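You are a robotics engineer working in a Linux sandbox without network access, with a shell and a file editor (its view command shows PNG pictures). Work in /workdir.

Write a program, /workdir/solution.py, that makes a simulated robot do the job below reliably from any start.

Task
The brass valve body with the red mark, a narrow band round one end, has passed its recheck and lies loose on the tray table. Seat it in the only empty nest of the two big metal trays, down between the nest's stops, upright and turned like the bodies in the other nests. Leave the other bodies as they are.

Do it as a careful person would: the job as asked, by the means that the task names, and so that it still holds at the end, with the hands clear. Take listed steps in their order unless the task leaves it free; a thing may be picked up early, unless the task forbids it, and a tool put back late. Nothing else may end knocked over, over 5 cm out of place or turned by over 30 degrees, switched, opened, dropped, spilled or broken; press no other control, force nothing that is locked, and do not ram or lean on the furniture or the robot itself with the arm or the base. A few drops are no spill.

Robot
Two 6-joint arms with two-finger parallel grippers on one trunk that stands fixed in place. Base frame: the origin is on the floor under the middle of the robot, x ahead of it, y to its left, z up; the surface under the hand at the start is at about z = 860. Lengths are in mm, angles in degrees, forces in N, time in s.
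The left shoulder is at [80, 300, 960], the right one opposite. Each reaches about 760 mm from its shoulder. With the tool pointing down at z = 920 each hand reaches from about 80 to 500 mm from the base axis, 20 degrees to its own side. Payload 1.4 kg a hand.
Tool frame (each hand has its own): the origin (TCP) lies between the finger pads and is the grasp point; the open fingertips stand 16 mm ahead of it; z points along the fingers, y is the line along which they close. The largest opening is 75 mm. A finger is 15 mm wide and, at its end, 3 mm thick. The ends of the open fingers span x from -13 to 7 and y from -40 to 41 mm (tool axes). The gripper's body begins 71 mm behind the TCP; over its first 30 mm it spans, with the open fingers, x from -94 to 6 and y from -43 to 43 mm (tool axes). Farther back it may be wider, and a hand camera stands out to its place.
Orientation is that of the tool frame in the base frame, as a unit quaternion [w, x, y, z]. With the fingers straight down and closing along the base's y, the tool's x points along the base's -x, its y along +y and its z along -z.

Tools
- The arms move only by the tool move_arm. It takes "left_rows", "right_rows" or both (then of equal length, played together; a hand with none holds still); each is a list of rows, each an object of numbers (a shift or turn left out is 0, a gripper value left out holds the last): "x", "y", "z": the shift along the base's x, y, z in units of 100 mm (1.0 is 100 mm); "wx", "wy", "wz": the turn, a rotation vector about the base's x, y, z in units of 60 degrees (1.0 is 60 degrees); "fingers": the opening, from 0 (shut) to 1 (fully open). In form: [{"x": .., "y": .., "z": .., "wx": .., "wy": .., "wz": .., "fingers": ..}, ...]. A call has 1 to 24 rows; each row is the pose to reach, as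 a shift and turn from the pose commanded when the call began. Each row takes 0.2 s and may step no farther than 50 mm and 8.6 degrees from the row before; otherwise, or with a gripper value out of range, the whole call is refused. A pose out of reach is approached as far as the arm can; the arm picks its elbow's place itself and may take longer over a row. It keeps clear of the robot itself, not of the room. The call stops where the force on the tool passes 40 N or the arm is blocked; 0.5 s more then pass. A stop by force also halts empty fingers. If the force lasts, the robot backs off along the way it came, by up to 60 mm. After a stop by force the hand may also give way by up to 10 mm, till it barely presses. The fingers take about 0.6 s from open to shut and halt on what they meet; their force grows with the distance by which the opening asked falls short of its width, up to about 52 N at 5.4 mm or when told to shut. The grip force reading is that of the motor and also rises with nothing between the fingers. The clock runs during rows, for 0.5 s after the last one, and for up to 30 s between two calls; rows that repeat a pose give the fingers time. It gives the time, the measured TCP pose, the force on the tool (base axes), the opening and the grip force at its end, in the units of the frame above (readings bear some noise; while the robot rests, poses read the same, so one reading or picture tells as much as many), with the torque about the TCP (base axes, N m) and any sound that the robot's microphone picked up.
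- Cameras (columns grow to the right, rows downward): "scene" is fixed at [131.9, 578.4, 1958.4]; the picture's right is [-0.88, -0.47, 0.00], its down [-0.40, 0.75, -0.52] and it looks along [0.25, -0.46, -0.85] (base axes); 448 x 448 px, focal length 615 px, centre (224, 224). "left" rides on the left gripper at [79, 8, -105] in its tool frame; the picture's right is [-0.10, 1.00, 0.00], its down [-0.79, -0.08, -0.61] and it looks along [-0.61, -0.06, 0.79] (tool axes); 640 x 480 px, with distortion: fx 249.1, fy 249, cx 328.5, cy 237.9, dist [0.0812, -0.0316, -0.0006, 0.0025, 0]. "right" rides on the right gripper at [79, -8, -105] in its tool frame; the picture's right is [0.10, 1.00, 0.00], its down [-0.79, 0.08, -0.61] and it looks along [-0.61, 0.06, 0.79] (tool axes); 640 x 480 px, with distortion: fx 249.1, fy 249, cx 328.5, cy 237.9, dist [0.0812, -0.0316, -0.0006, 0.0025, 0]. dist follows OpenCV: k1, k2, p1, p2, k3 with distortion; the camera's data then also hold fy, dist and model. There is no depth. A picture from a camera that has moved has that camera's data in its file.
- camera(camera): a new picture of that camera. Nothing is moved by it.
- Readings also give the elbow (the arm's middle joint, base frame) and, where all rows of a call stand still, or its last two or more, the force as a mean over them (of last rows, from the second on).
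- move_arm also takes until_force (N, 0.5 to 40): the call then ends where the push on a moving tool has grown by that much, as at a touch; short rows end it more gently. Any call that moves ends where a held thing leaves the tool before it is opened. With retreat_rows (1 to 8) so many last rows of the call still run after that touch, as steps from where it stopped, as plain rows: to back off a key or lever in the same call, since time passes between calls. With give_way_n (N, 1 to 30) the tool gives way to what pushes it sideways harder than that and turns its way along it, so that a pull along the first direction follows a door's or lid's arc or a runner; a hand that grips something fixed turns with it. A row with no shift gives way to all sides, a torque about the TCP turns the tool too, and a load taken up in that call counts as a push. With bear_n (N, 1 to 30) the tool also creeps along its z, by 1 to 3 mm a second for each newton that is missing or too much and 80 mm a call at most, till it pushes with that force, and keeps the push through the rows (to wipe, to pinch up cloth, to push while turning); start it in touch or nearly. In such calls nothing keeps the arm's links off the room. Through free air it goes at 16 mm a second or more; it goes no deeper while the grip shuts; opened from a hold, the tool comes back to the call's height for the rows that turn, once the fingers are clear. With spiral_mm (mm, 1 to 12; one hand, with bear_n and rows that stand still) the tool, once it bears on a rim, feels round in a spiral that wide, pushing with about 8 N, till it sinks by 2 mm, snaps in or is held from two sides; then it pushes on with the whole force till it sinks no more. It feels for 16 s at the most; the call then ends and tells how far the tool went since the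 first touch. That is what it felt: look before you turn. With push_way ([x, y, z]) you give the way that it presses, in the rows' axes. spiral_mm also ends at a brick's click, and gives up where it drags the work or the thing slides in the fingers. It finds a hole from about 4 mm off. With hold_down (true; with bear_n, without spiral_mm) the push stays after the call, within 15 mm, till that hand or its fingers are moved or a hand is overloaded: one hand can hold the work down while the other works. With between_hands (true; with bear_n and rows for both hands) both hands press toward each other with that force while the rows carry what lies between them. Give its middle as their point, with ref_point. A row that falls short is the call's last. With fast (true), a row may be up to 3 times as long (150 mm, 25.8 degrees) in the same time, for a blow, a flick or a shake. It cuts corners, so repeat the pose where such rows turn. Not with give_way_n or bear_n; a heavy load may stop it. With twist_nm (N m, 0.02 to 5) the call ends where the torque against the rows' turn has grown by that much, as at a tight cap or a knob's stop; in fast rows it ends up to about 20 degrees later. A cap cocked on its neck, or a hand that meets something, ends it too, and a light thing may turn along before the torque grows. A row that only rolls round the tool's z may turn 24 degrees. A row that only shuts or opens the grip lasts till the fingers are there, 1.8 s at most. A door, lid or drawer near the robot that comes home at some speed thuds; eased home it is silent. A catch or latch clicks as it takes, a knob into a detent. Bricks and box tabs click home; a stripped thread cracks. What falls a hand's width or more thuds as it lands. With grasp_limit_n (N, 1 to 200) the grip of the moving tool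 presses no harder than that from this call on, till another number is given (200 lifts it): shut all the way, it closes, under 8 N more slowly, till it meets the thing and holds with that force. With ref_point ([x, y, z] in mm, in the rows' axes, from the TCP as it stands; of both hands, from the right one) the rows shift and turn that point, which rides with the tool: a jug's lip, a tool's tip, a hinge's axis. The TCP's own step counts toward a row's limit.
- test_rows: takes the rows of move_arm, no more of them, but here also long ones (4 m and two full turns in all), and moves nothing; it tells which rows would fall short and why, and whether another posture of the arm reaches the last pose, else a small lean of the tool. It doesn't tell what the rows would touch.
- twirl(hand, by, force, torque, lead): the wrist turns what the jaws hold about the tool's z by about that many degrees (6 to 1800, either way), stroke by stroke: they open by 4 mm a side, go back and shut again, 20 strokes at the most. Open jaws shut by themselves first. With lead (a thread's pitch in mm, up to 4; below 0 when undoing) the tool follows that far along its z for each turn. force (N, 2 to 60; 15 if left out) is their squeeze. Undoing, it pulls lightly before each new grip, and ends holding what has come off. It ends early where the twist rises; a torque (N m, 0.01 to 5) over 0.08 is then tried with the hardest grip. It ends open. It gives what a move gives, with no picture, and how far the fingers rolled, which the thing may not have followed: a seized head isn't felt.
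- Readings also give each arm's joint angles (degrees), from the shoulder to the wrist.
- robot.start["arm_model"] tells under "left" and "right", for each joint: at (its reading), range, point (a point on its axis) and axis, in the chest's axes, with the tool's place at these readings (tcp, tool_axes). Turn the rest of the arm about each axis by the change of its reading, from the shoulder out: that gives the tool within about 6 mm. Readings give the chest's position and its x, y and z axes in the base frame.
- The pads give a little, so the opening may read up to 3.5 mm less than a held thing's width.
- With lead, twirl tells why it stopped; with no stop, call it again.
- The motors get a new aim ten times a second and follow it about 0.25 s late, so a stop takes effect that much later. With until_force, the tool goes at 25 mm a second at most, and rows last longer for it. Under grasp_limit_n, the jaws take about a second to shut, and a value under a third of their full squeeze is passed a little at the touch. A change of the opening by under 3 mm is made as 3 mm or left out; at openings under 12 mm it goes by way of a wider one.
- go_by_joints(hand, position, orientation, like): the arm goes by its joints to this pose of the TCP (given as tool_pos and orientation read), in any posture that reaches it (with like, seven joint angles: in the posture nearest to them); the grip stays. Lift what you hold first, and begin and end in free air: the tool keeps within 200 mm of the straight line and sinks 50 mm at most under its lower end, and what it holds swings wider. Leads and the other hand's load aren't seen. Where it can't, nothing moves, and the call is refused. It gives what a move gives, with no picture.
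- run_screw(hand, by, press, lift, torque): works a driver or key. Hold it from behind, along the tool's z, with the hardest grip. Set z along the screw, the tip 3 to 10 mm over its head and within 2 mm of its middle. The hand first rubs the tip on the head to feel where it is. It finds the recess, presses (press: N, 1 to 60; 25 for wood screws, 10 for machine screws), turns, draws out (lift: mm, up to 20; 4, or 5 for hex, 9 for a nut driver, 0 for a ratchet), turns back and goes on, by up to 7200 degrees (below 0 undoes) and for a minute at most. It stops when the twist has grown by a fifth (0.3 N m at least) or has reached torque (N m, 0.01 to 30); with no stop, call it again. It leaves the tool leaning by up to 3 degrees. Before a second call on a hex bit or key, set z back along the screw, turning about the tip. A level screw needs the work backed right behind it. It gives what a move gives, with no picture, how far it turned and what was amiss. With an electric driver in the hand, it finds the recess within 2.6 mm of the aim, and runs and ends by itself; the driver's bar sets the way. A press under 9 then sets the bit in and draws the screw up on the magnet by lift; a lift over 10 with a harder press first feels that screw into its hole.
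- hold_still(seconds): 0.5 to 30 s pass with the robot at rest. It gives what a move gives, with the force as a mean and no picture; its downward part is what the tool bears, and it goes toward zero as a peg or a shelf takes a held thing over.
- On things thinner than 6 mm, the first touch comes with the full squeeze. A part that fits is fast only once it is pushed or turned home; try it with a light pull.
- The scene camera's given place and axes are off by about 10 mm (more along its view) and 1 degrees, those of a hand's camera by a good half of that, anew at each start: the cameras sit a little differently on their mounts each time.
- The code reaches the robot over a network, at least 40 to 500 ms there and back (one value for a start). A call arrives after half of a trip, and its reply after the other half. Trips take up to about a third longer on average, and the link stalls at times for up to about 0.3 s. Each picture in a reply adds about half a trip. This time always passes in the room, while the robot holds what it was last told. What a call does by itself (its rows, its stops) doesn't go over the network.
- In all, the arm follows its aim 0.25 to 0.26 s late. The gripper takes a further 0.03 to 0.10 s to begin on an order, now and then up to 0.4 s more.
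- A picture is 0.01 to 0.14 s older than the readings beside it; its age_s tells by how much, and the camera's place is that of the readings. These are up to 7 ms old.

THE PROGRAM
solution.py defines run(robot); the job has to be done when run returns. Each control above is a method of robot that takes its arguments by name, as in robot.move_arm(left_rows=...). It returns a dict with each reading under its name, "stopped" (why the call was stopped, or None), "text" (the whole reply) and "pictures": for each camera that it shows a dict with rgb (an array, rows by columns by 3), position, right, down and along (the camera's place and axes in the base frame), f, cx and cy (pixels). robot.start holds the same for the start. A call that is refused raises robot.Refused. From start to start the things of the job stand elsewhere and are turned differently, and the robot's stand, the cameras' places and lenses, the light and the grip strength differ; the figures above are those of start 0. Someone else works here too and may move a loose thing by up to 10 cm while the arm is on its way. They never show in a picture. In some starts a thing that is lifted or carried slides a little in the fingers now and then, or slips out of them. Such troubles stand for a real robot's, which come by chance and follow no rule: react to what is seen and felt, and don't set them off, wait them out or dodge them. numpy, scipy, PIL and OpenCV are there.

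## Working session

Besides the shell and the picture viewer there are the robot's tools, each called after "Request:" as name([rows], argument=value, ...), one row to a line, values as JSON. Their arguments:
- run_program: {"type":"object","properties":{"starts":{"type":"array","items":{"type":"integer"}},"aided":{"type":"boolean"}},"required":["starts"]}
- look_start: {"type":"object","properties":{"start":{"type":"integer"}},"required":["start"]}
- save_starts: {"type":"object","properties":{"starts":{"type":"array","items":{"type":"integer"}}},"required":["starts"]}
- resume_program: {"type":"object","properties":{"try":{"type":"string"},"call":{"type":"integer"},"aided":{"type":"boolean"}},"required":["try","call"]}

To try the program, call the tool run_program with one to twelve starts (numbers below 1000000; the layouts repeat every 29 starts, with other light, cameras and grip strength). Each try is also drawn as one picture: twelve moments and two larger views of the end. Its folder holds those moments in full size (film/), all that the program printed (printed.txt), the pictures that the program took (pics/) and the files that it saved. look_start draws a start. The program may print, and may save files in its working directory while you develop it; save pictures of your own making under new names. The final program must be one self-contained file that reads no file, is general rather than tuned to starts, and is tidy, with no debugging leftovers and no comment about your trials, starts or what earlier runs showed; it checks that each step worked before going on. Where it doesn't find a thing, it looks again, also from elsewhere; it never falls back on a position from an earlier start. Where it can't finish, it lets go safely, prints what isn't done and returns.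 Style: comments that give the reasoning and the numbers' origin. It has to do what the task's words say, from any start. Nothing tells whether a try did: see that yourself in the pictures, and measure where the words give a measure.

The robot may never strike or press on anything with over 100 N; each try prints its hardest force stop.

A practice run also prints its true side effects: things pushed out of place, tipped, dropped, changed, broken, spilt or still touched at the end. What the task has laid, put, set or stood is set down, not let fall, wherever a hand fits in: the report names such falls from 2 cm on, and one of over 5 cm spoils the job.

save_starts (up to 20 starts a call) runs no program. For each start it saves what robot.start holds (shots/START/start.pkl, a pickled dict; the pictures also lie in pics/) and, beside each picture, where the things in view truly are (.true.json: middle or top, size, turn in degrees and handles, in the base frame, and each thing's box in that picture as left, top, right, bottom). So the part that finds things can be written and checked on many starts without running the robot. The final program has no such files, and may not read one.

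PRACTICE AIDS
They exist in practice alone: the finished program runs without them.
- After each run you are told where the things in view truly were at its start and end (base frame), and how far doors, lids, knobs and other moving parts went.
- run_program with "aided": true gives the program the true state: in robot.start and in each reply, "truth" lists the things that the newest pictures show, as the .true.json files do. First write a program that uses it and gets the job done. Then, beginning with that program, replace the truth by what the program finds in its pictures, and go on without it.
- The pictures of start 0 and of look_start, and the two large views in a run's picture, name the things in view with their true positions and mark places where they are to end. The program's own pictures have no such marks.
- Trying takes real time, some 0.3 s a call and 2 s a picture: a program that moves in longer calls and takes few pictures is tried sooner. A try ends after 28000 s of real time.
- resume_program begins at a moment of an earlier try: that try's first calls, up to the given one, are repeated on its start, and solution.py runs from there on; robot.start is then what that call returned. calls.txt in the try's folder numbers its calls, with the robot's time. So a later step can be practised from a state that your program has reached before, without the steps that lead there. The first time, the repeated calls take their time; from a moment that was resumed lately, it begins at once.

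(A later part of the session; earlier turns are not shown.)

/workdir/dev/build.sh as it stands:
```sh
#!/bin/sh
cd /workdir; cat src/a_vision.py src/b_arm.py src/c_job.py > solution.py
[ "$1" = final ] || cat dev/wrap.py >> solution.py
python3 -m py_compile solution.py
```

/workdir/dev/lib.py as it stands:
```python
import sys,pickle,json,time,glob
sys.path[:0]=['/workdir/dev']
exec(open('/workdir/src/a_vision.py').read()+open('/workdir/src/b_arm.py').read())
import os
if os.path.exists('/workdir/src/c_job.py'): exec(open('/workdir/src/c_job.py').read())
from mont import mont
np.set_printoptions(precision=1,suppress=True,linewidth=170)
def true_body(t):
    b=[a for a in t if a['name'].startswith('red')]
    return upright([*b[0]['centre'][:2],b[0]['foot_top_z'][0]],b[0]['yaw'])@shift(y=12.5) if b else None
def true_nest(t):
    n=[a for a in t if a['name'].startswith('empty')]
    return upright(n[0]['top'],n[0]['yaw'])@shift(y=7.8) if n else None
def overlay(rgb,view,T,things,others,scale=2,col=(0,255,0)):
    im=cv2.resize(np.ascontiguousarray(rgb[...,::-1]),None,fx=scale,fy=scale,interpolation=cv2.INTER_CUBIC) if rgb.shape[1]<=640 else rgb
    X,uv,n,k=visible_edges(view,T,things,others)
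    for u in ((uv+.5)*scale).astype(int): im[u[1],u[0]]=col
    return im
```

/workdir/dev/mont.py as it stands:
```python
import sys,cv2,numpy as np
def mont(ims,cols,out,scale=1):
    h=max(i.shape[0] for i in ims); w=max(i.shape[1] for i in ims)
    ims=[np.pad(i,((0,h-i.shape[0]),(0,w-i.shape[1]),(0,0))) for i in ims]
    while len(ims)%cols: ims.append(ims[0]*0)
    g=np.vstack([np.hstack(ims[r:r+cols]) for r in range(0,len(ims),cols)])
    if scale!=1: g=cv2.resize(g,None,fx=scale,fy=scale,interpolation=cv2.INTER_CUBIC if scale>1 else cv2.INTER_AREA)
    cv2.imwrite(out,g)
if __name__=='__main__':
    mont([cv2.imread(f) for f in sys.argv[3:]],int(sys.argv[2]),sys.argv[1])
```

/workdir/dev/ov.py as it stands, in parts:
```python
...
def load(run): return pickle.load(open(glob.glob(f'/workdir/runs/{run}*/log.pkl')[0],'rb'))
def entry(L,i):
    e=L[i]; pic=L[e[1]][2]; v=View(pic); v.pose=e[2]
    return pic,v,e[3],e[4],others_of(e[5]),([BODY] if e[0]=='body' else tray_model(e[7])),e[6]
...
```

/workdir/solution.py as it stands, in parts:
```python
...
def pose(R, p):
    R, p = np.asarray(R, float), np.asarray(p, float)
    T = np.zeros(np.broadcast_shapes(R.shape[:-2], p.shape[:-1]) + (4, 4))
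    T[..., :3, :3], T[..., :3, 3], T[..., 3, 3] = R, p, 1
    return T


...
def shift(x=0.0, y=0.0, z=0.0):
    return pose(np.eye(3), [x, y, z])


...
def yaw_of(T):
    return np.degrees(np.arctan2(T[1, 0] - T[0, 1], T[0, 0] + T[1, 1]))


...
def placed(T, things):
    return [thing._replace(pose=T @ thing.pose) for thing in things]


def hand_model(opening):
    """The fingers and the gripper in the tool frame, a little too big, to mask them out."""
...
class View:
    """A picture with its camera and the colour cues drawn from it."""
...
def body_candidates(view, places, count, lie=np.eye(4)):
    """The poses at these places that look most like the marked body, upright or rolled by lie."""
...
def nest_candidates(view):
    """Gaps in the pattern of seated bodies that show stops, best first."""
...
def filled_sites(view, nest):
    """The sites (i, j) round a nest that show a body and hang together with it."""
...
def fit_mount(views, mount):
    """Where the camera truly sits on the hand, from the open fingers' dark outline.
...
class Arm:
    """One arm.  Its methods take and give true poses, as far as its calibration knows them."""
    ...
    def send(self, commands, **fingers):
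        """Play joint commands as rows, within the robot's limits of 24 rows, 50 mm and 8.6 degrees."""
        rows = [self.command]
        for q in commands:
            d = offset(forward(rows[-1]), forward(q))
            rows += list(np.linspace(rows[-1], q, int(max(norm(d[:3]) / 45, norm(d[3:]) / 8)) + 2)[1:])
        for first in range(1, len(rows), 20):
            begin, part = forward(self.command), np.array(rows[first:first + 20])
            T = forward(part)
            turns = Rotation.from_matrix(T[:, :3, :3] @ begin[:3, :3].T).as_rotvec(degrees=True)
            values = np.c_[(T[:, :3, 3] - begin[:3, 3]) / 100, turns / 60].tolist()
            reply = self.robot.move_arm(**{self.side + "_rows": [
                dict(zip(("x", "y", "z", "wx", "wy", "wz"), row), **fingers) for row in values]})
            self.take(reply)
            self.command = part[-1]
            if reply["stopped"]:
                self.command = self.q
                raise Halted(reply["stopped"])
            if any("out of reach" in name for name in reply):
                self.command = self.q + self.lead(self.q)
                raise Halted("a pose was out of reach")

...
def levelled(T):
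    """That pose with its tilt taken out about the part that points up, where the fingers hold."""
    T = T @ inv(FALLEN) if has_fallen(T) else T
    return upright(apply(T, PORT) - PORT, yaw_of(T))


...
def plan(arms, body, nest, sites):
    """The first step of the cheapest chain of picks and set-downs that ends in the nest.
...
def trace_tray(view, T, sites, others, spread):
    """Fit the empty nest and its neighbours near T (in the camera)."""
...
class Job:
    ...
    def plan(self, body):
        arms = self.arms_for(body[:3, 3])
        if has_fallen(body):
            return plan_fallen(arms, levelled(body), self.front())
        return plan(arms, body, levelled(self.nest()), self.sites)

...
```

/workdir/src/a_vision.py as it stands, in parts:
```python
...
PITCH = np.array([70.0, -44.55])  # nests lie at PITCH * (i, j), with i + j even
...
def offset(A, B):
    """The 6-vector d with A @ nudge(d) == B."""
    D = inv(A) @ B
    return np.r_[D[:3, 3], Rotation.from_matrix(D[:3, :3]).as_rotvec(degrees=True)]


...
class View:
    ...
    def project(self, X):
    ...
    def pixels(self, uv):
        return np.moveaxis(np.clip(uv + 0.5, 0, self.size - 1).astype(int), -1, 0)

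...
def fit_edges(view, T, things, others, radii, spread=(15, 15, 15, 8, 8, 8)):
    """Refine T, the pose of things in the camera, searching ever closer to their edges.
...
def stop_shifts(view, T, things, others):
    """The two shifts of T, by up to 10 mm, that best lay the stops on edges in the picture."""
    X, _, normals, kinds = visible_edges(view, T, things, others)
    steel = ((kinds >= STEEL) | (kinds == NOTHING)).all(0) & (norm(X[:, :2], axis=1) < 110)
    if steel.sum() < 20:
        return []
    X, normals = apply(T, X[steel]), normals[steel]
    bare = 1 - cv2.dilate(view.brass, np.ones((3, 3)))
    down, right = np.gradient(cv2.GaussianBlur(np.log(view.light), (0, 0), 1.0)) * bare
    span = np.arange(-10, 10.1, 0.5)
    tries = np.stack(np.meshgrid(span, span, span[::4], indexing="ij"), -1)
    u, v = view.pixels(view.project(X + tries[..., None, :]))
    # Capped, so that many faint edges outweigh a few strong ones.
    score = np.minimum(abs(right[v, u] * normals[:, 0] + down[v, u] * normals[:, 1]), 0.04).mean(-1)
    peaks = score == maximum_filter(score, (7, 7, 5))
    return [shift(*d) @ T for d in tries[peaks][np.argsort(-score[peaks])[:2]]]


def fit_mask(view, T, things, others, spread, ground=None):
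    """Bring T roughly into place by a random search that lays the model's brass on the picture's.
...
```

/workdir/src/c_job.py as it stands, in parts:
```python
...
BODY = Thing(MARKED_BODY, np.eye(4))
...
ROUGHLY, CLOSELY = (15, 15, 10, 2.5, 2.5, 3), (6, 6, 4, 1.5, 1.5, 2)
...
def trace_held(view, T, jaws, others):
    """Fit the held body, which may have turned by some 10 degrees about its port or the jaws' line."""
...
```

View /workdir/runs/022_start141/film.png

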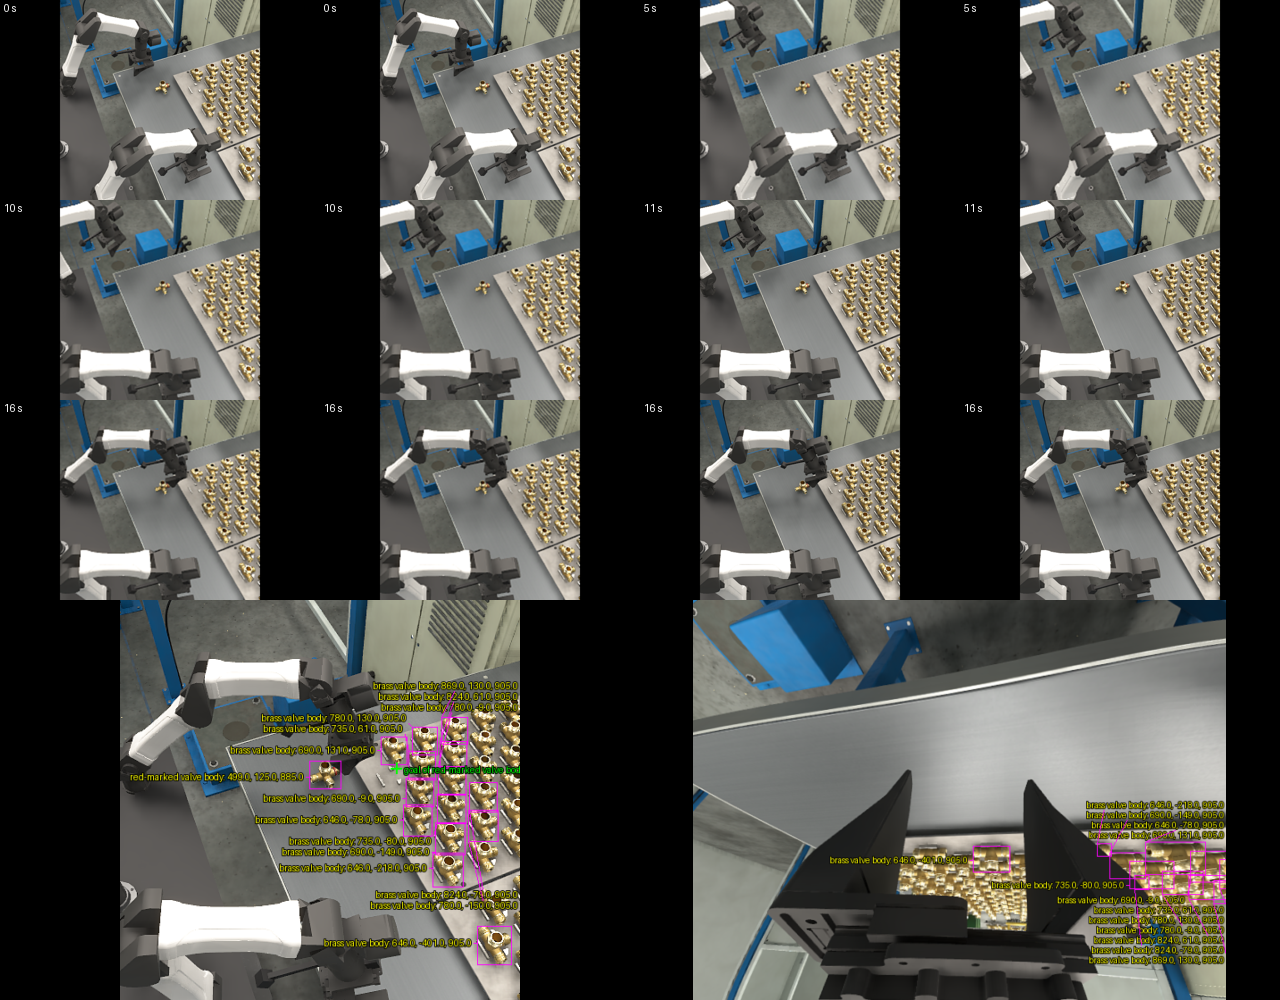

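```bash
cd /workdir; cat > dev/mem.py <<'E'
# peak memory of each stage of a survey, from a run's saved pictures
import sys, json, time, tracemalloc, resource, pickle
sys.path.insert(0,'/workdir')
import importlib.util
spec=importlib.util.spec_from_file_location('S', sys.argv[1]); S=importlib.util.module_from_spec(spec); spec.loader.exec_module(S)
import numpy as np
from PIL import Image
from numpy.linalg import inv
def pic(p):
    d=json.load(open(p+'.json')); d['rgb']=np.array(Image.open(p+'.png').convert('RGB')); return d
print('rss after import', resource.getrusage(0).ru_maxrss//1024)
tracemalloc.start()
peaks={}
def watch(name):
    f=getattr(S,name)
    def g(*a,**k):
        tracemalloc.reset_peak(); b=tracemalloc.get_traced_memory()[0]; t=time.process_time()
        r=f(*a,**k); p=(tracemalloc.get_traced_memory()[1]-b)/1e6
        o=peaks.get(name,(0,0)); peaks[name]=(max(o[0],p),o[1]+time.process_time()-t); return r
    setattr(S,name,g)
for n in ('stop_shifts','fit_mask','fit_edges','fit_mount','nest_candidates','body_candidates','plan'): watch(n)
d='runs/022_start141/pics/'
scene=S.View(pic(d+'007_scene')); guess=S.nest_candidates(scene)[0]; sites=S.filled_sites(scene,guess)
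view=S.View(pic(d+'009_left'))
s=pickle.load(open('shots/1/start.pkl','rb'))
class R: start=s
arms=[S.Arm(R,'left'),S.Arm(R,'right')]; arm=arms[0]
tool=view.pose@inv(arm.given_mount); mount=S.fit_mount([view],arm.given_mount); view.pose=tool@mount
hand=S.placed(inv(mount),[S.hand_model(75)])
for x,y in ((0,0),(35,0),(-35,0),(0,30),(0,-30)):
    f=S.trace_tray(view,inv(view.pose)@guess@S.shift(x,y),sites,hand,S.ROUGHLY)
    N=view.pose@f.pose
    print(x,y,N[:3,3].round(2),round(S.yaw_of(N),2),round(f.support,3),round(f.steel,3))
span=np.arange(-400,401,5.); X=np.stack(np.meshgrid(span+450,span,860.),-1).reshape(-1,3)
B=S.body_candidates(scene,X[X[:,0]<580],1)[0]; print(B[:3,3],S.yaw_of(B))
st=S.plan(arms,B,S.levelled(guess),sites); print(st.arm.side,st.turn,st.lean)
for k,v in peaks.items(): print(f'{k:18s} peak {v[0]:7.0f} MB  cpu {v[1]:.1f}s')
print('max rss MB', resource.getrusage(0).ru_maxrss//1024)
E
OMP_NUM_THREADS=1 python3 dev/mem.py solution.py
```

```text
rss after import 94
0 0 [643.69  47.48 897.62] 90.69 0.635 0.913
35 0 [643.7   47.48 897.61] 90.69 0.637 0.913
-35 0 [615.74 -54.14 921.99] 90.79 0.249 0.277
0 30 [643.68  47.48 897.62] 90.69 0.636 0.913
0 -30 [643.7   47.47 897.61] 90.69 0.637 0.913
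[475. 120. 860.] 0.0
left 270 52
nest_candidates    peak      30 MB  cpu 0.4s
fit_mount          peak      51 MB  cpu 0.1s
fit_mask           peak      25 MB  cpu 2.6s
fit_edges          peak       9 MB  cpu 11.9s
stop_shifts        peak     681 MB  cpu 7.1s
body_candidates    peak      43 MB  cpu 0.1s
plan               peak      13 MB  cpu 0.0s
max rss MB 799
```

```bash
cd /workdir; cp solution.py dev/solution_v021.py
python3 - <<'E'
p='src/a_vision.py'
s=open(p).read()
a='''    span = np.arange(-10, 10.1, 0.5)
    tries = np.stack(np.meshgrid(span, span, span[::4], indexing="ij"), -1)
    u, v = view.pixels(view.project(X + tries[..., None, :]))
    # Capped, so that many faint edges outweigh a few strong ones.
    score = np.minimum(abs(right[v, u] * normals[:, 0] + down[v, u] * normals[:, 1]), 0.04).mean(-1)
'''
b='''
    def contrast(shifts):
        u, v = view.pixels(view.project(X + shifts[..., None, :]))
        # Capped, so that many faint edges outweigh a few strong ones.
        return np.minimum(abs(right[v, u] * normals[:, 0] + down[v, u] * normals[:, 1]), 0.04).mean(-1)

    span = np.arange(-10, 10.1, 0.5)
    tries = np.stack(np.meshgrid(span, span, span[::4], indexing="ij"), -1)
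    # Slice by slice: 18000 shifts of 500 points at once would take most of a gigabyte.
    score = np.array([contrast(part) for part in tries])
'''
assert s.count(a)==1
open(p,'w').write(s.replace(a,b))
E
dev/build.sh final; OMP_NUM_THREADS=1 python3 dev/mem.py solution.py; cat runs/022_start140/calls.txt | tr '\n' ';' | sed 's/move_arm/m/g; s/camera/CAM/g; s/ s / /g'; ls runs/022_start140/pics | grep png | tr '\n' ' '
```

```text
rss after import 94
0 0 [643.69  47.48 897.62] 90.69 0.635 0.913
35 0 [643.7   47.48 897.61] 90.69 0.637 0.913
-35 0 [615.74 -54.14 921.99] 90.79 0.249 0.277
0 30 [643.68  47.48 897.62] 90.69 0.636 0.913
0 -30 [643.7   47.47 897.61] 90.69 0.637 0.913
[475. 120. 860.] 0.0
left 270 52
nest_candidates    peak      30 MB  cpu 0.4s
fit_mount          peak      51 MB  cpu 0.1s
fit_mask           peak      25 MB  cpu 2.6s
fit_edges          peak       9 MB  cpu 11.9s
stop_shifts        peak      21 MB  cpu 3.1s
body_candidates    peak      43 MB  cpu 0.1s
plan               peak      13 MB  cpu 0.1s
max rss MB 174
1 2.7 m;2 4.8 m;3 7.5 m;4 9.7 m;5 9.9 CAM;6 14.6 m;7 14.8 CAM;8 41.0 m;9 41.2 CAM;10 44.9 m;11 45.1 CAM;12 48.7 m;13 48.9 CAM;14 65.8 m;15 66.0 CAM;16 69.7 m;17 69.9 CAM;18 74.2 m;19 78.1 m;20 78.3 CAM;21 82.4 m;22 82.6 CAM;23 85.9 m;24 86.1 CAM;25 89.3 m;26 90.6 m;27 92.5 m;28 92.8 CAM;29 99.0 m;30 99.2 CAM;31 106.9 m;32 107.1 CAM;33 112.8 m;34 114.0 m;35 114.2 CAM;36 122.1 m;37 123.4 m;38 124.9 m;39 126.2 m;40 127.6 m;41 128.9 m;42 130.2 m;43 131.5 m;44 133.1 m;45 135.6 m;46 138.1 m;47 138.3 CAM;48 141.1 m;49 141.3 CAM;50 145.1 m;51 145.4 CAM;52 148.9 m;53 149.1 CAM;54 151.7 m;55 153.1 m;56 155.0 m;57 155.2 CAM;58 158.5 m;59 158.7 CAM;60 166.4 m;61 167.7 m;62 169.3 m;63 170.8 m;64 171.0 CAM;65 177.5 m;66 177.7 CAM;67 189.2 m;68 189.4 CAM;69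 192.7 m;70 192.9 CAM;71 196.4 m;72 196.6 CAM;73 199.0 m;74 200.3 m;75 202.3 m;76 202.5 CAM;77 205.5 m;78 206.7 m;79 206.9 CAM;80 213.1 m;81 213.3 CAM;82 217.7 m;83 217.9 CAM;84 223.9 m;85 225.2 m;86 226.3 m;87 227.6 m;88 228.7 m;89 230.0 m;90 230.2 CAM;91 235.9 m;92 237.2 m;93 239.5 m;94 241.6 m;95 241.8 CAM;96 251.2 m;000_left.png 000_right.png 000_scene.png 006_scene.png 008_right.png 011_scene.png 013_left.png 016_left.png 019_left.png 021_left.png 025_right.png 028_right.png 030_right.png 035_right.png 038_right.png 041_right.png 045_right.png 060_right.png 062_right.png 064_right.png 067_right.png 071_right.png 074_right.png 080_right.png 083_right.png 086_right.png 088_right.png 090_right.png 095_right.png 098_right.png 101_right.png 103_right.png 111_right.png 117_right.png 
```

View /workdir/runs/022_start140/film.png

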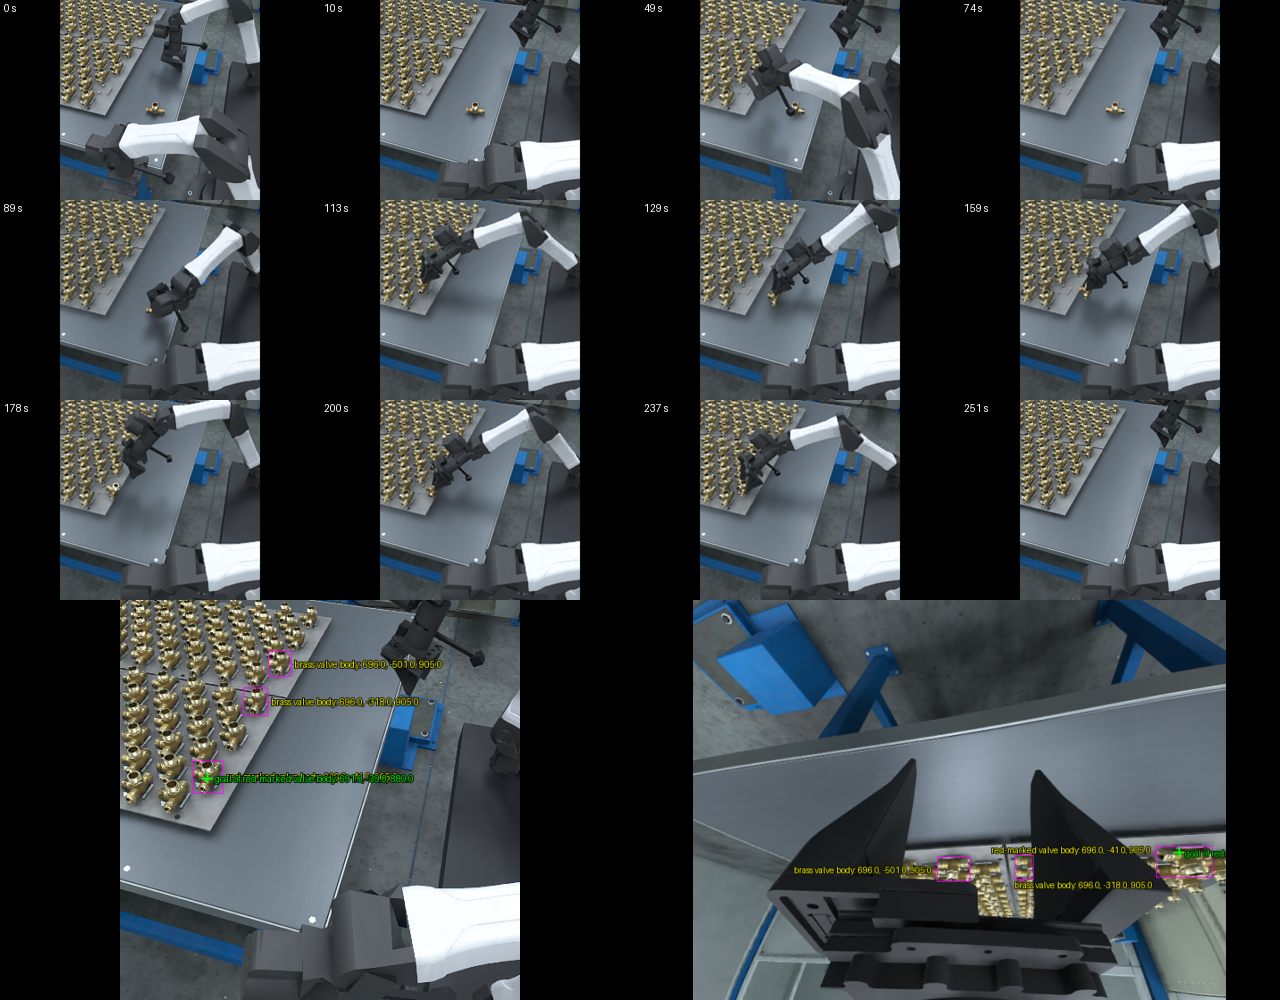

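```bash
cd /workdir; python3 - <<'E'
from PIL import Image
d='runs/022_start140/pics/'
n=['008_right','038_right','041_right','045_right']
W=Image.new('RGB',(1280,960))
for i,k in enumerate(n): W.paste(Image.open(d+k+'.png'),(640*(i%2),480*(i//2)))
W.save('dev/a.png')
E
cat dev/wrap.py; cat dev/brief.sh; cat dev/ov.py
```

```text
# ======== development wrapper (not part of the final program)
import pickle as _pk, time as _tm, traceback as _tb
np.set_printoptions(precision=1, suppress=True, linewidth=200)
_LOG, _OUT = [], []
def _p(*a):
    _OUT.append(' '.join(str(x) for x in a))
def _tb_(t):
    b = [a for a in t or [] if a['name'].startswith('red')]
    return (b[0]['centre'], b[0]['yaw'], b[0]['tilt']) if b else None
class _Rob:
    def __init__(s, r):
        s.r, s.start, s.Refused, s.n = r, r.start, r.Refused, 0
    def camera(s, camera):
        x = s.r.camera(camera=camera); s.n += 1
        _LOG.append(('pic', camera, x['pictures'][camera], x.get('truth')))
        _p('#pic', len(_LOG) - 1, 'call', s.n, camera, _tb_(x.get('truth')))
        return x
    def move_arm(s, **k):
        if s.n > 330: raise RuntimeError('call cap')
        x = s.r.move_arm(**k); s.n += 1
        if x['stopped']: _p('STOPPED', x['stopped'])
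        for kk in x:
            if 'reach' in kk or 'sound' in kk or 'heard' in kk: _p('TEXT', kk, x[kk])
        s.last = {k: v for k, v in x.items() if k not in ('truth', 'pictures')}
        return x
def _wrap(obj, name, after):
    f = getattr(obj, name) if obj else globals()[name]
    def g(*a, **k):
        r = f(*a, **k); after(r, *a, **k); return r
    setattr(obj, name, g) if obj else globals().__setitem__(name, g)
def _mv(r, arm, target, step=25, free=True):
    e = arm.tool()[:3, 3] - target[:3, 3]
    _LOG.append(('move', arm.side, target, arm.q, arm.command, arm.drift, arm.bias, free, arm.opening, arm.robot.last))
    _p('  move', arm.side[0], target[:3, 3], attitude(target)[[0, 2]], 'err', e, round(norm(offset(target, arm.tool())[3:]), 1), 'q', arm.q.round(0), 'drift', arm.drift, 'w', arm.opening, 'F', arm.robot.last[arm.side + '_ft_force'], '' if free else 'press')
_wrap(Arm, 'move', _mv)
_wrap(Arm, 'set_fingers', lambda r, arm, s: _p('  fingers', s, arm.opening, arm.robot.last[arm.side + '_grasp_force'], arm.tool()[:3, 3]))
_wrap(Arm, 'calibrate', lambda r, arm, T, level, doubt: _p('  calib', arm.bias, 'mount', offset(arm.given_mount, arm.mount), 'seen', arm.seen(r)[:3, 3], round(yaw_of(arm.seen(r)), 1), 'tilt', round(tilt_of(arm.seen(r)), 1)))
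def _npic(): return max(i for i, e in enumerate(_LOG) if e[0] == 'pic')
def _tbody(r, view, T, others, spread):
    _LOG.append(('body', _npic(), view.pose, T, r[0], [(('hand', o.parts[0].planes) if np.isinf(o.radius) else len(o.parts), o.pose) for o in others], spread))
    f = fit_edges(view, r[0], [BODY], others, (2,))
    _p('  body', len(_LOG) - 1, 'score', round(r[1], 2), 'sup', round(f.support, 2), 'band', (lambda b: b if b is None else round(b, 2))(band_share(view, r[0], others)), 'moved', offset(T, r[0]), 'at', (view.pose @ r[0])[:3, 3], round(yaw_of(view.pose @ r[0]), 1), 'tilt', round(tilt_of(view.pose @ r[0])))
_wrap(None, 'trace_body', _tbody)
def _theld(r, view, T, jaws, others):
    _LOG.append(('body', _npic(), view.pose, T, r.pose, [(('hand', o.parts[0].planes) if np.isinf(o.radius) else len(o.parts), o.pose) for o in others], (4,4,4,5,5,6)))
    _p('  held', len(_LOG) - 1, 'sup', round(r.support, 2), 'moved', offset(T, r.pose))
_wrap(None, 'trace_held', _theld)
_wrap(None, 'plan_fallen', lambda r, arms, body, front: _p('PLAN fallen', body[:3, 3], round(yaw_of(body)), r.arm.side, 'turn', r.turn, 'lean', r.lean, 'front', (inv(front) @ body)[1, 3].round()))
def _ttray(r, view, T, sites, others, spread):
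    _LOG.append(('tray', _npic(), view.pose, T, r.pose, [(('hand', o.parts[0].planes) if np.isinf(o.radius) else len(o.parts), o.pose) for o in others], spread, sites))
    _p('  tray', len(_LOG) - 1, 'sup', round(r.support, 2), 'steel', round(r.steel, 2), 'moved', offset(T, r.pose), 'sites', len(sites))
_wrap(None, 'trace_tray', _ttray)
_wrap(None, 'plan', lambda r, arms, body, *a: _p('PLAN body', body[:3, 3], round(yaw_of(body)), r.arm.side, 'turn', r.turn, 'lean', r.lean, 'nest' if r.spot is None else (r.spot[:3, 3], round(yaw_of(r.spot)))))
_wrap(Job, 'check_hold', lambda r, job, with_nest=False: _p('  HOLD', inv(job.held)[:3, 3], attitude(inv(job.held)), 'in nest', offset(job.nest(), job.arm.tool() @ job.held) if with_nest else ''))
_wrap(None, 'is_seated', lambda r, b, n: _p('SEATED', r, offset(n, b)))
_run = run
def run(robot):
    t = _tm.time()
    try:
        _run(_Rob(robot))
    except Exception:
        _p(_tb.format_exc()); print(_tb.format_exc()[-600:])
    open('trace.txt', 'w').write('\n'.join(_OUT) + '\n')
    _pk.dump(_LOG, open('log.pkl', 'wb'))
    print('picks', sum(l.startswith('  fingers 0') for l in _OUT), 'pics', sum(l.startswith('#pic') for l in _OUT), [l for l in _OUT if l.startswith('SEATED')])
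_wrap(Arm, 'bear', lambda r, arm, load: _p('  bear', load, arm.tool()[:3, 3], attitude(arm.tool())))
#!/bin/sh
# key lines of a trace
grep -v "^  body\|^  tray\|^  calib\|^  move\|^  held\|^  bear" $(ls -d /workdir/runs/$1*)/trace.txt | cut -c1-170
# overlays of logged fits: python3 dev/ov.py run idx...   (scale via env S)
exec(open('/workdir/dev/lib.py').read())
def others_of(spec):
    out=[]
    for k,p in spec:
        if isinstance(k,tuple):
            op=2*(abs(k[1][np.argmax(k[1][:,1]),3])+2); out.append(hand_model(op)._replace(pose=p))
        else: out.append(Thing({3:STOPS,len(FULL_NEST):FULL_NEST,len(MARKED_BODY):MARKED_BODY}[k],p))
    return out
def load(run): return pickle.load(open(glob.glob(f'/workdir/runs/{run}*/log.pkl')[0],'rb'))
def entry(L,i):
    e=L[i]; pic=L[e[1]][2]; v=View(pic); v.pose=e[2]
    return pic,v,e[3],e[4],others_of(e[5]),([BODY] if e[0]=='body' else tray_model(e[7])),e[6]
if __name__=='__main__' and len(sys.argv)>2:
    L=load(sys.argv[1]); ims=[]; S=float(os.environ.get('S',1))
    for i in map(int,sys.argv[2:]):
        if L[i][0]=='pic': ims.append(cv2.resize(L[i][2]['rgb'][::-1,::-1,::-1] if L[i][1]!='scene' else L[i][2]['rgb'][...,::-1],None,fx=S,fy=S)); continue
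        pic,v,T0,T,oth,things,_=entry(L,i)
        im=overlay(pic['rgb'],v,T,things,oth,S)[::-1,::-1]
        if S>1.4:
            c=(v.size-v.project(apply(T,BODY_MIDDLE)))*S; x,y=np.clip(c-[350,250],0,v.size*S-[700,500]).astype(int); im=im[y:y+500,x:x+700]
        ims.append(im)
    mont(ims,2 if len(ims)<=4 else 3,'/workdir/dev/a.png')
```

View /workdir/dev/a.png

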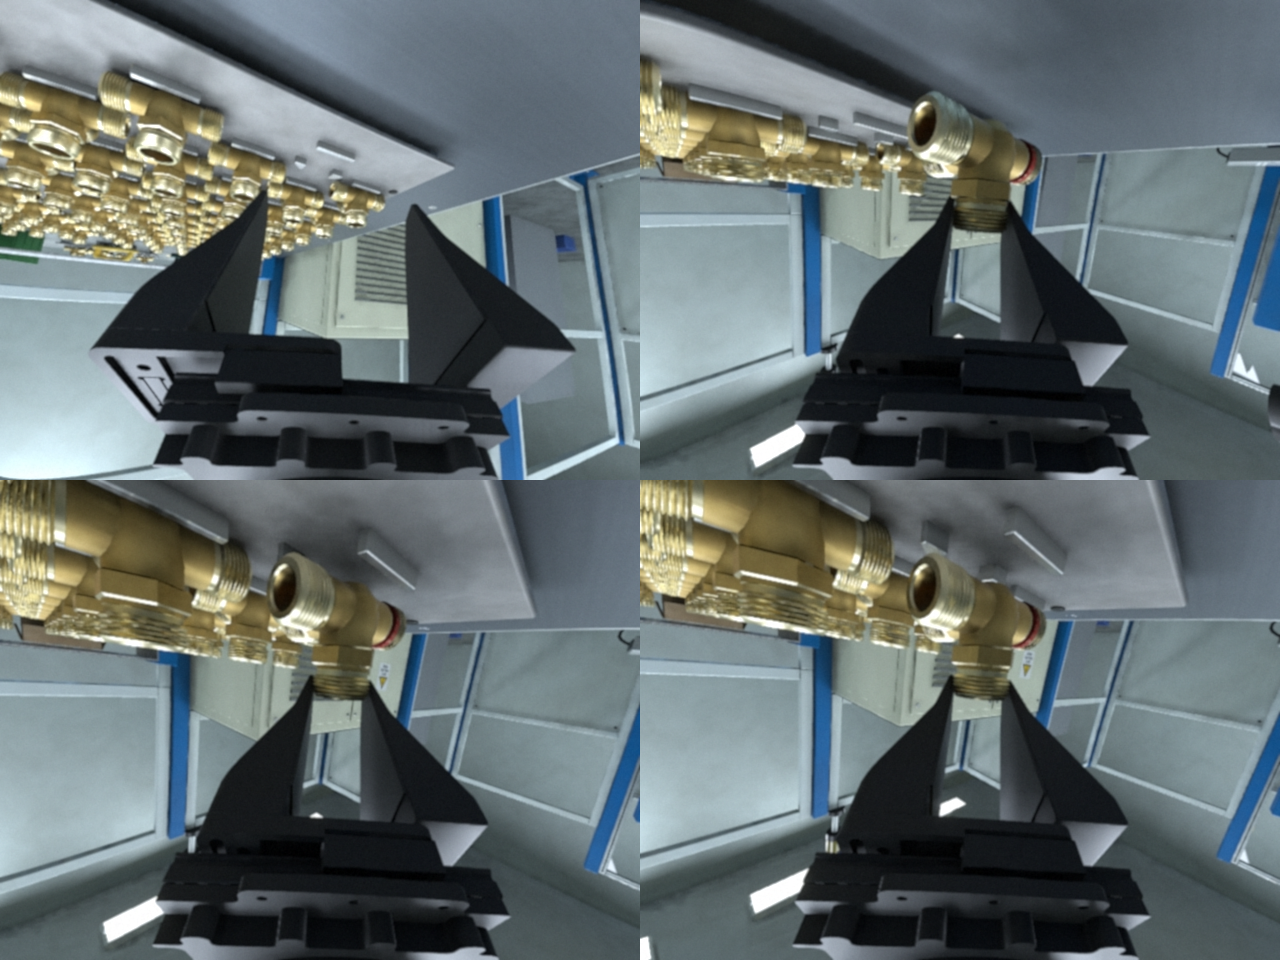

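```bash
cd /workdir; dev/build.sh; echo ok
```

```text
ok
```

Request:
run_program(starts=[140], aided=true)

```text
start 140: the program ran to its end; ended at 161 s after 60 calls; force stops 0; side effects: none; picture: runs/023_start140/film.png
truly, at the start (base frame, mm): red-marked valve body middle [444.0, -14.0, 885.0], turned 10.0 degrees; empty tray nest top [691.0, -39.0, 880.0], turned 90.0 degrees; brass valve body middle [696.0, -318.0, 905.0], turned 92.0 degrees; brass valve body middle [696.0, -178.0, 905.0], turned 91.0 degrees; brass valve body middle [740.0, -249.0, 905.0], turned 89.0 degrees; brass valve body middle [696.0, -501.0, 905.0], turned 90.0 degrees; brass valve body middle [740.0, -431.0, 905.0], turned 91.0 degrees; brass valve body middle [785.0, -319.0, 905.0], turned 88.0 degrees; brass valve body middle [740.0, -109.0, 905.0], turned 91.0 degrees; brass valve body middle [785.0, -180.0, 905.0], turned 89.0 degrees; brass valve body middle [830.0, -250.0, 905.0], turned 88.0 degrees; brass valve body middle [785.0, -501.0, 905.0], turned 92.0 degrees; brass valve body middle [740.0, -572.0, 905.0], turned 89.0 degrees; brass valve body middle [740.0, 31.0, 905.0], turned 92.0 degrees; brass valve body middle [830.0, -432.0, 905.0], turned 91.0 degrees; brass valve body middle [696.0, -642.0, 905.0], turned 88.0 degrees
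truly, at the end (base frame, mm): red-marked valve body middle [695.0, -42.0, 905.0], turned 90.0 degrees; empty tray nest top [691.0, -39.0, 880.0], turned 90.0 degrees; brass valve body middle [696.0, -318.0, 905.0], turned 92.0 degrees; brass valve body middle [696.0, -501.0, 905.0], turned 90.0 degrees
Starting over: stopped in row 6 (right hand): the held thing left the tool; the commanded pose is now the measured one
The marked body is seated in the nest.
picks 2 pics 19 ['SEATED True [-2.1 -0.4  0.  -0.2 -0.1  0.1]']
```

```bash
cd /workdir; dev/build.sh final; grep -E "^  tray|HOLD|^#pic|PLAN|STOPPED" runs/023_start140/trace.txt | cut -c1-170
```

```text
#pic 4 call 5 scene ([444.0, -14.0, 885.0], 10.0, 0)
#pic 6 call 7 right ([444.0, -14.0, 885.0], 10.0, 0)
  tray 7 sup 0.54 steel 0.89 moved [-4.1 -7.8 -3.1  0.3 -0.3 -0.3] sites 14
  tray 8 sup 0.53 steel 0.89 moved [-39.1  -7.8  -3.1   0.3  -0.3  -0.3] sites 14
  tray 9 sup 0.53 steel 0.89 moved [30.9 -7.8 -3.1  0.3 -0.3 -0.3] sites 14
  tray 10 sup 0.54 steel 0.89 moved [ -4.2 -37.7  -3.1   0.3  -0.3  -0.3] sites 14
  tray 11 sup 0.53 steel 0.89 moved [-4.1 22.2 -3.1  0.3 -0.3 -0.3] sites 14
#pic 13 call 9 scene ([444.0, -14.0, 885.0], 10.0, 0)
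#pic 15 call 11 left ([444.0, -14.0, 885.0], 10.0, 0)
PLAN body [452.   -7.1 860. ] 9 left turn 250 lean 56 nest
#pic 18 call 13 left ([444.0, -14.0, 885.0], 10.0, 0)
  tray 19 sup 0.47 steel 0.91 moved [ 1.9 -8.1  4.8  0.1 -0.7 -0.8] sites 12
  tray 20 sup 0.47 steel 0.91 moved [-33.1  -8.    4.8   0.1  -0.7  -0.8] sites 12
  tray 21 sup 0.47 steel 0.91 moved [36.8 -8.1  4.8  0.1 -0.7 -0.8] sites 12
  tray 22 sup 0.47 steel 0.91 moved [  1.9 -38.    4.8   0.1  -0.7  -0.7] sites 12
  tray 23 sup 0.48 steel 0.89 moved [ 1.6 21.1  4.4  0.1 -0.6 -1. ] sites 12
#pic 25 call 15 left ([444.0, -14.0, 885.0], 10.0, 0)
PLAN body [452.9 -10.3 859.9] 9 right turn 320 lean 56 nest
#pic 28 call 17 left ([444.0, -14.0, 885.0], 10.0, 0)
PLAN body [458.6 -12.7 859.6] 9 right turn 320 lean 56 nest
#pic 32 call 20 right ([444.0, -14.0, 885.0], 10.0, 0)
PLAN body [446.9  -2.5 860.2] 10 right turn 320 lean 56 nest
#pic 35 call 22 right ([444.0, -14.0, 885.0], 10.0, 0)
#pic 38 call 24 right ([444.0, -14.0, 885.0], 10.0, 0)
STOPPED stopped in row 6 (right hand): the held thing left the tool; the commanded pose is now the measured one
#pic 42 call 32 right ([444.0, -14.0, 885.0], 15.0, 0)
PLAN body [451.7   6.7 859.7] 16 right turn 310 lean 56 nest
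#pic 46 call 34 right ([444.0, -14.0, 885.0], 15.0, 0)
PLAN body [448.8   2.2 859.6] 16 right turn 310 lean 56 nest
#pic 49 call 36 right ([444.0, -14.0, 885.0], 15.0, 0)
#pic 52 call 38 right ([444.0, -14.0, 885.0], 15.0, 0)
#pic 55 call 42 right ([446.0, -14.0, 908.0], 13.0, 1)
  HOLD [-3.1  1.5 39.5] [-46.7   1.   55.9] in nest 
#pic 58 call 44 right ([582.0, -41.0, 925.0], 90.0, 5)
  tray 60 sup 0.4 steel 0.83 moved [-3.2 -2.5  4.2 -0.3  0.3 -0.2] sites 14
  HOLD [-3.4  2.9 39.7] [-47.   -0.3  56.8] in nest [  2.8 111.2  20.2  -2.6  -4.9   0.5]
#pic 63 call 47 right ([695.0, -42.0, 926.0], 90.0, 6)
  tray 65 sup 0.41 steel 0.67 moved [-1.6  1.6  0.5 -0.5 -0.4  0.2] sites 14
  HOLD [-3.   1.8 40.1] [-46.9   0.5  55.7] in nest [ 0.7 -1.8 20.6 -5.1 -3.9 -0.4]
#pic 71 call 54 right ([694.0, -43.0, 909.0], 90.0, 5)
  tray 73 sup 0.37 steel 0.77 moved [ 0.7  1.3 -0.9  1.1  0.1  0.2] sites 14
  HOLD [-3.8  2.1 40.1] [-47.8   1.   55.4] in nest [ 0.6 -1.3  3.1 -5.9 -4.2  0.7]
#pic 76 call 59 right ([695.0, -42.0, 905.0], 90.0, 0)
  tray 77 sup 0.52 steel 0.86 moved [ 2.  -0.  -1.2 -0.2  0.1 -0.4] sites 14
```

```bash
cd /workdir; cat dev/lib.py | head -40; python3 - <<'E'
import glob,re,numpy as np
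rows=[]
for f in sorted(glob.glob('runs/0[12][0-9]_*/trace.txt')):
    if int(f[5:8])<14: continue
    L=open(f).read().split('\n')
    for i,l in enumerate(L):
        m=re.match(r'  tray (\d+) sup ([\d.]+) steel ([\d.]+)',l)
        if m and L[i-1].startswith('  held'):
            rows.append((float(m[2]),float(m[3]),f[5:-10],m[1],l.split('moved')[1]))
rows.sort()
a=np.array([r[:2] for r in rows]); print(len(a),np.percentile(a,[0,2,5,10,25,50,75],axis=0).T)
for r in rows[:12]: print(r)
print()
for r in sorted(rows,key=lambda r:r[1])[:10]: print(r)
E
```

```text
import sys,pickle,json,time,glob
sys.path[:0]=['/workdir/dev']
exec(open('/workdir/src/a_vision.py').read()+open('/workdir/src/b_arm.py').read())
import os
if os.path.exists('/workdir/src/c_job.py'): exec(open('/workdir/src/c_job.py').read())
from mont import mont
np.set_printoptions(precision=1,suppress=True,linewidth=170)
def true_body(t):
    b=[a for a in t if a['name'].startswith('red')]
    return upright([*b[0]['centre'][:2],b[0]['foot_top_z'][0]],b[0]['yaw'])@shift(y=12.5) if b else None
def true_nest(t):
    n=[a for a in t if a['name'].startswith('empty')]
    return upright(n[0]['top'],n[0]['yaw'])@shift(y=7.8) if n else None
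def overlay(rgb,view,T,things,others,scale=2,col=(0,255,0)):
    im=cv2.resize(np.ascontiguousarray(rgb[...,::-1]),None,fx=scale,fy=scale,interpolation=cv2.INTER_CUBIC) if rgb.shape[1]<=640 else rgb
    X,uv,n,k=visible_edges(view,T,things,others)
    for u in ((uv+.5)*scale).astype(int): im[u[1],u[0]]=col
    return im
411 [[0.32  0.374 0.425 0.47  0.49  0.51  0.54 ]
 [0.    0.578 0.7   0.77  0.85  0.88  0.9  ]]
(0.32, 0.61, '017_start24', '65', ' [ 0.1  0.2  0.2 -0.   0.1  0.1] sites 14')
(0.32, 0.62, '017_start24', '51', ' [-0.4  0.4  1.5 -0.5 -0.4  0.4] sites 14')
(0.34, 0.62, '018_start39', '122', ' [-0.4  4.   0.6 -0.3  0.1 -0.7] sites 12')
(0.35, 0.7, '018_start39', '129', ' [ 0.3 -1.   0.1  1.  -0.1  0.7] sites 12')
(0.35, 0.71, '018_start39', '117', ' [ 1.3 -4.1 -1.1  0.3 -0.1  0.4] sites 12')
(0.37, 0.57, '018_start39', '109', ' [-1.2  0.6  1.8 -0.3 -0.3  0.2] sites 12')
(0.37, 0.64, '017_start24', '61', ' [-3.4 -0.9 -1.3  0.1  0.2 -0.3] sites 14')
(0.37, 0.77, '023_start140', '73', ' [ 0.7  1.3 -0.9  1.1  0.1  0.2] sites 14')
(0.37, 0.78, '018_start39', '105', ' [ 1.6  0.2  2.1 -0.1 -0.2  1. ] sites 12')
(0.39, 0.43, '017_start24', '72', ' [ 1.6 -4.7 -0.9  1.2 -0.1  0.8] sites 14')
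(0.39, 0.55, '017_start24', '57', ' [ 3.4  0.6  1.4 -0.2 -0.2  0.3] sites 14')
(0.39, 0.86, '017_start26', '71', ' [ 0.9  1.4 -2.4  0.7  0.5  0.2] sites 12')

(0.49, 0.0, '015_start21', '1307', ' [ 0.9 -3.  -0.8  0.3 -0.2 -0.2] sites 12')
(0.5, 0.0, '017_start25', '32', ' [ 0.5  1.4  4.4 -0.1  0.4  0.1] sites 11')
(0.51, 0.0, '015_start21', '2511', ' [ 1.3 -2.9 -0.3  0.2 -0.1 -0. ] sites 12')
(0.39, 0.43, '017_start24', '72', ' [ 1.6 -4.7 -0.9  1.2 -0.1  0.8] sites 14')
(0.56, 0.47, '015_start21', '2325', ' [ 1.9 -4.8 -0.9  1.  -0.2  0.1] sites 12')
(0.49, 0.5, '015_start21', '564', ' [ 2.6 -3.2 -0.5  0.7 -0.2  0.6] sites 12')
(0.5, 0.54, '018_start37', '64', ' [ 0.9 -3.6  1.  -0.5 -0.2 -0.3] sites 11')
(0.39, 0.55, '017_start24', '57', ' [ 3.4  0.6  1.4 -0.2 -0.2  0.3] sites 14')
(0.37, 0.57, '018_start39', '109', ' [-1.2  0.6  1.8 -0.3 -0.3  0.2] sites 12')
(0.32, 0.61, '017_start24', '65', ' [ 0.1  0.2  0.2 -0.   0.1  0.1] sites 14')
```

```bash
cd /workdir; cat > dev/t36.py <<'E'
# replay the hover pictures of run 022, start 140
exec(open('/workdir/dev/lib.py').read())
from PIL import Image
d='runs/022_start140/pics/'
def pic(p):
    x=json.load(open(d+p+'.json')); x['rgb']=np.array(Image.open(d+p+'.png').convert('RGB')); return x
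L=pickle.load(open('runs/023_start140/log.pkl','rb'))
exec(open('/workdir/dev/ov.py').read().split("if __name__")[0].split('\n',2)[2])
# take the aided rerun's hover fit (same start, same cameras) as the prior
_,v0,_,Tn,oth0,things,_=entry(L,65); _,_,_,Tb,othb,_,_=entry(L,64); sites=L[65][7]; hand=oth0[:1]
given0=View(L[63][2]).pose
ims=[]; out=[]
for name in ('038_right','041_right','045_right'):
    p=pic(name); v=View(p); T=inv(v.pose)@given0@Tn
    v.pose=v.pose@inv(given0)@v0.pose
    b=trace_held(v,Tb,np.array([0.7,0.7,0]),hand+placed(T,things))
    oth=hand+placed(b.pose,[BODY])
    print(name,'held',round(b.support,2),offset(Tb,b.pose))
    rough=fit_mask(v,T,things,oth,CLOSELY,lambda X: norm(X[:,None,:2]-PITCH*[(0,0),*sites],axis=2).min(1)<50)
    fits=[fit_edges(v,rough,things,oth,(5,3,2,2))]+[fit_edges(v,s,things,oth,(3,3,2,2),(6,6,6,2,2,2)) for s in stop_shifts(v,T,things,oth)]
    for f in fits: print('   ',round(f.support,2),round(f.steel,2),offset(T,f.pose),'body in nest',offset(f.pose,b.pose))
    best=max(fits,key=lambda f:f.support+.3*f.steel)
    out.append((p,v.pose,T,best.pose,b.pose))
    ims.append(overlay(p['rgb'],v,best.pose,things,oth,2)[:420,:1280])
cv2.imwrite('dev/a.png',np.vstack(ims[1:]))
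E
OMP_NUM_THREADS=1 python3 dev/t36.py
```

```text
038_right held 0.48 [ 0.1  0.  -6.4  3.6  1.2 -1.9]
    0.4 0.85 [-0.9  0.5 -2.5  0.5  0.3 -0.2] body in nest [  2.5 112.7  13.9  -1.   -3.5  -0.2]
    0.25 0.51 [ 1.9 -6.2 -4.8 -0.4  0.6 -0.5] body in nest [ -0.9 119.1  17.9  -0.1  -3.8   0.1]
    0.38 0.57 [-0.9  0.4 -3.2 -0.2  0.6 -0.3] body in nest [  2.2 112.6  15.9  -0.3  -3.8  -0.1]
041_right held 0.46 [ -2.9   3.1 -12.9   5.4   4.5  -1.6]
    0.29 0.27 [ 3.7 -6.8 -2.3  1.  -0.3 -0.3] body in nest [-5.8  8.3 13.5 -2.1  1.5  0.2]
    0.38 0.6 [-0.3  0.4 -0.6  0.3  0.1  0.2] body in nest [-1.8  1.  11.9 -1.3  1.2 -0.3]
    0.2 0.43 [ 4.3 -8.1 -5.1 -0.7 -0.2  0.3] body in nest [-6.3  9.2 16.5 -0.3  1.4 -0.4]
045_right held 0.29 [  0.7  -0.3 -14.9   2.3   2.5   0.6]
    0.22 0.3 [ 2.4 -3.9 -0.7  2.  -0.3  1.1] body in nest [ 0.7 -0.8 17.6 -9.4 -1.5  0.8]
    0.4 0.55 [ 0.5 -0.6 -0.3  0.  -0.1  0.1] body in nest [ 2.6 -4.7 17.2 -7.3 -1.9  1.8]
    0.1 0.1 [-1.  15.8  6.3 -0.2 -0.4  0.1] body in nest [  4.1 -21.1  10.5  -7.1  -1.6   1.7]
```

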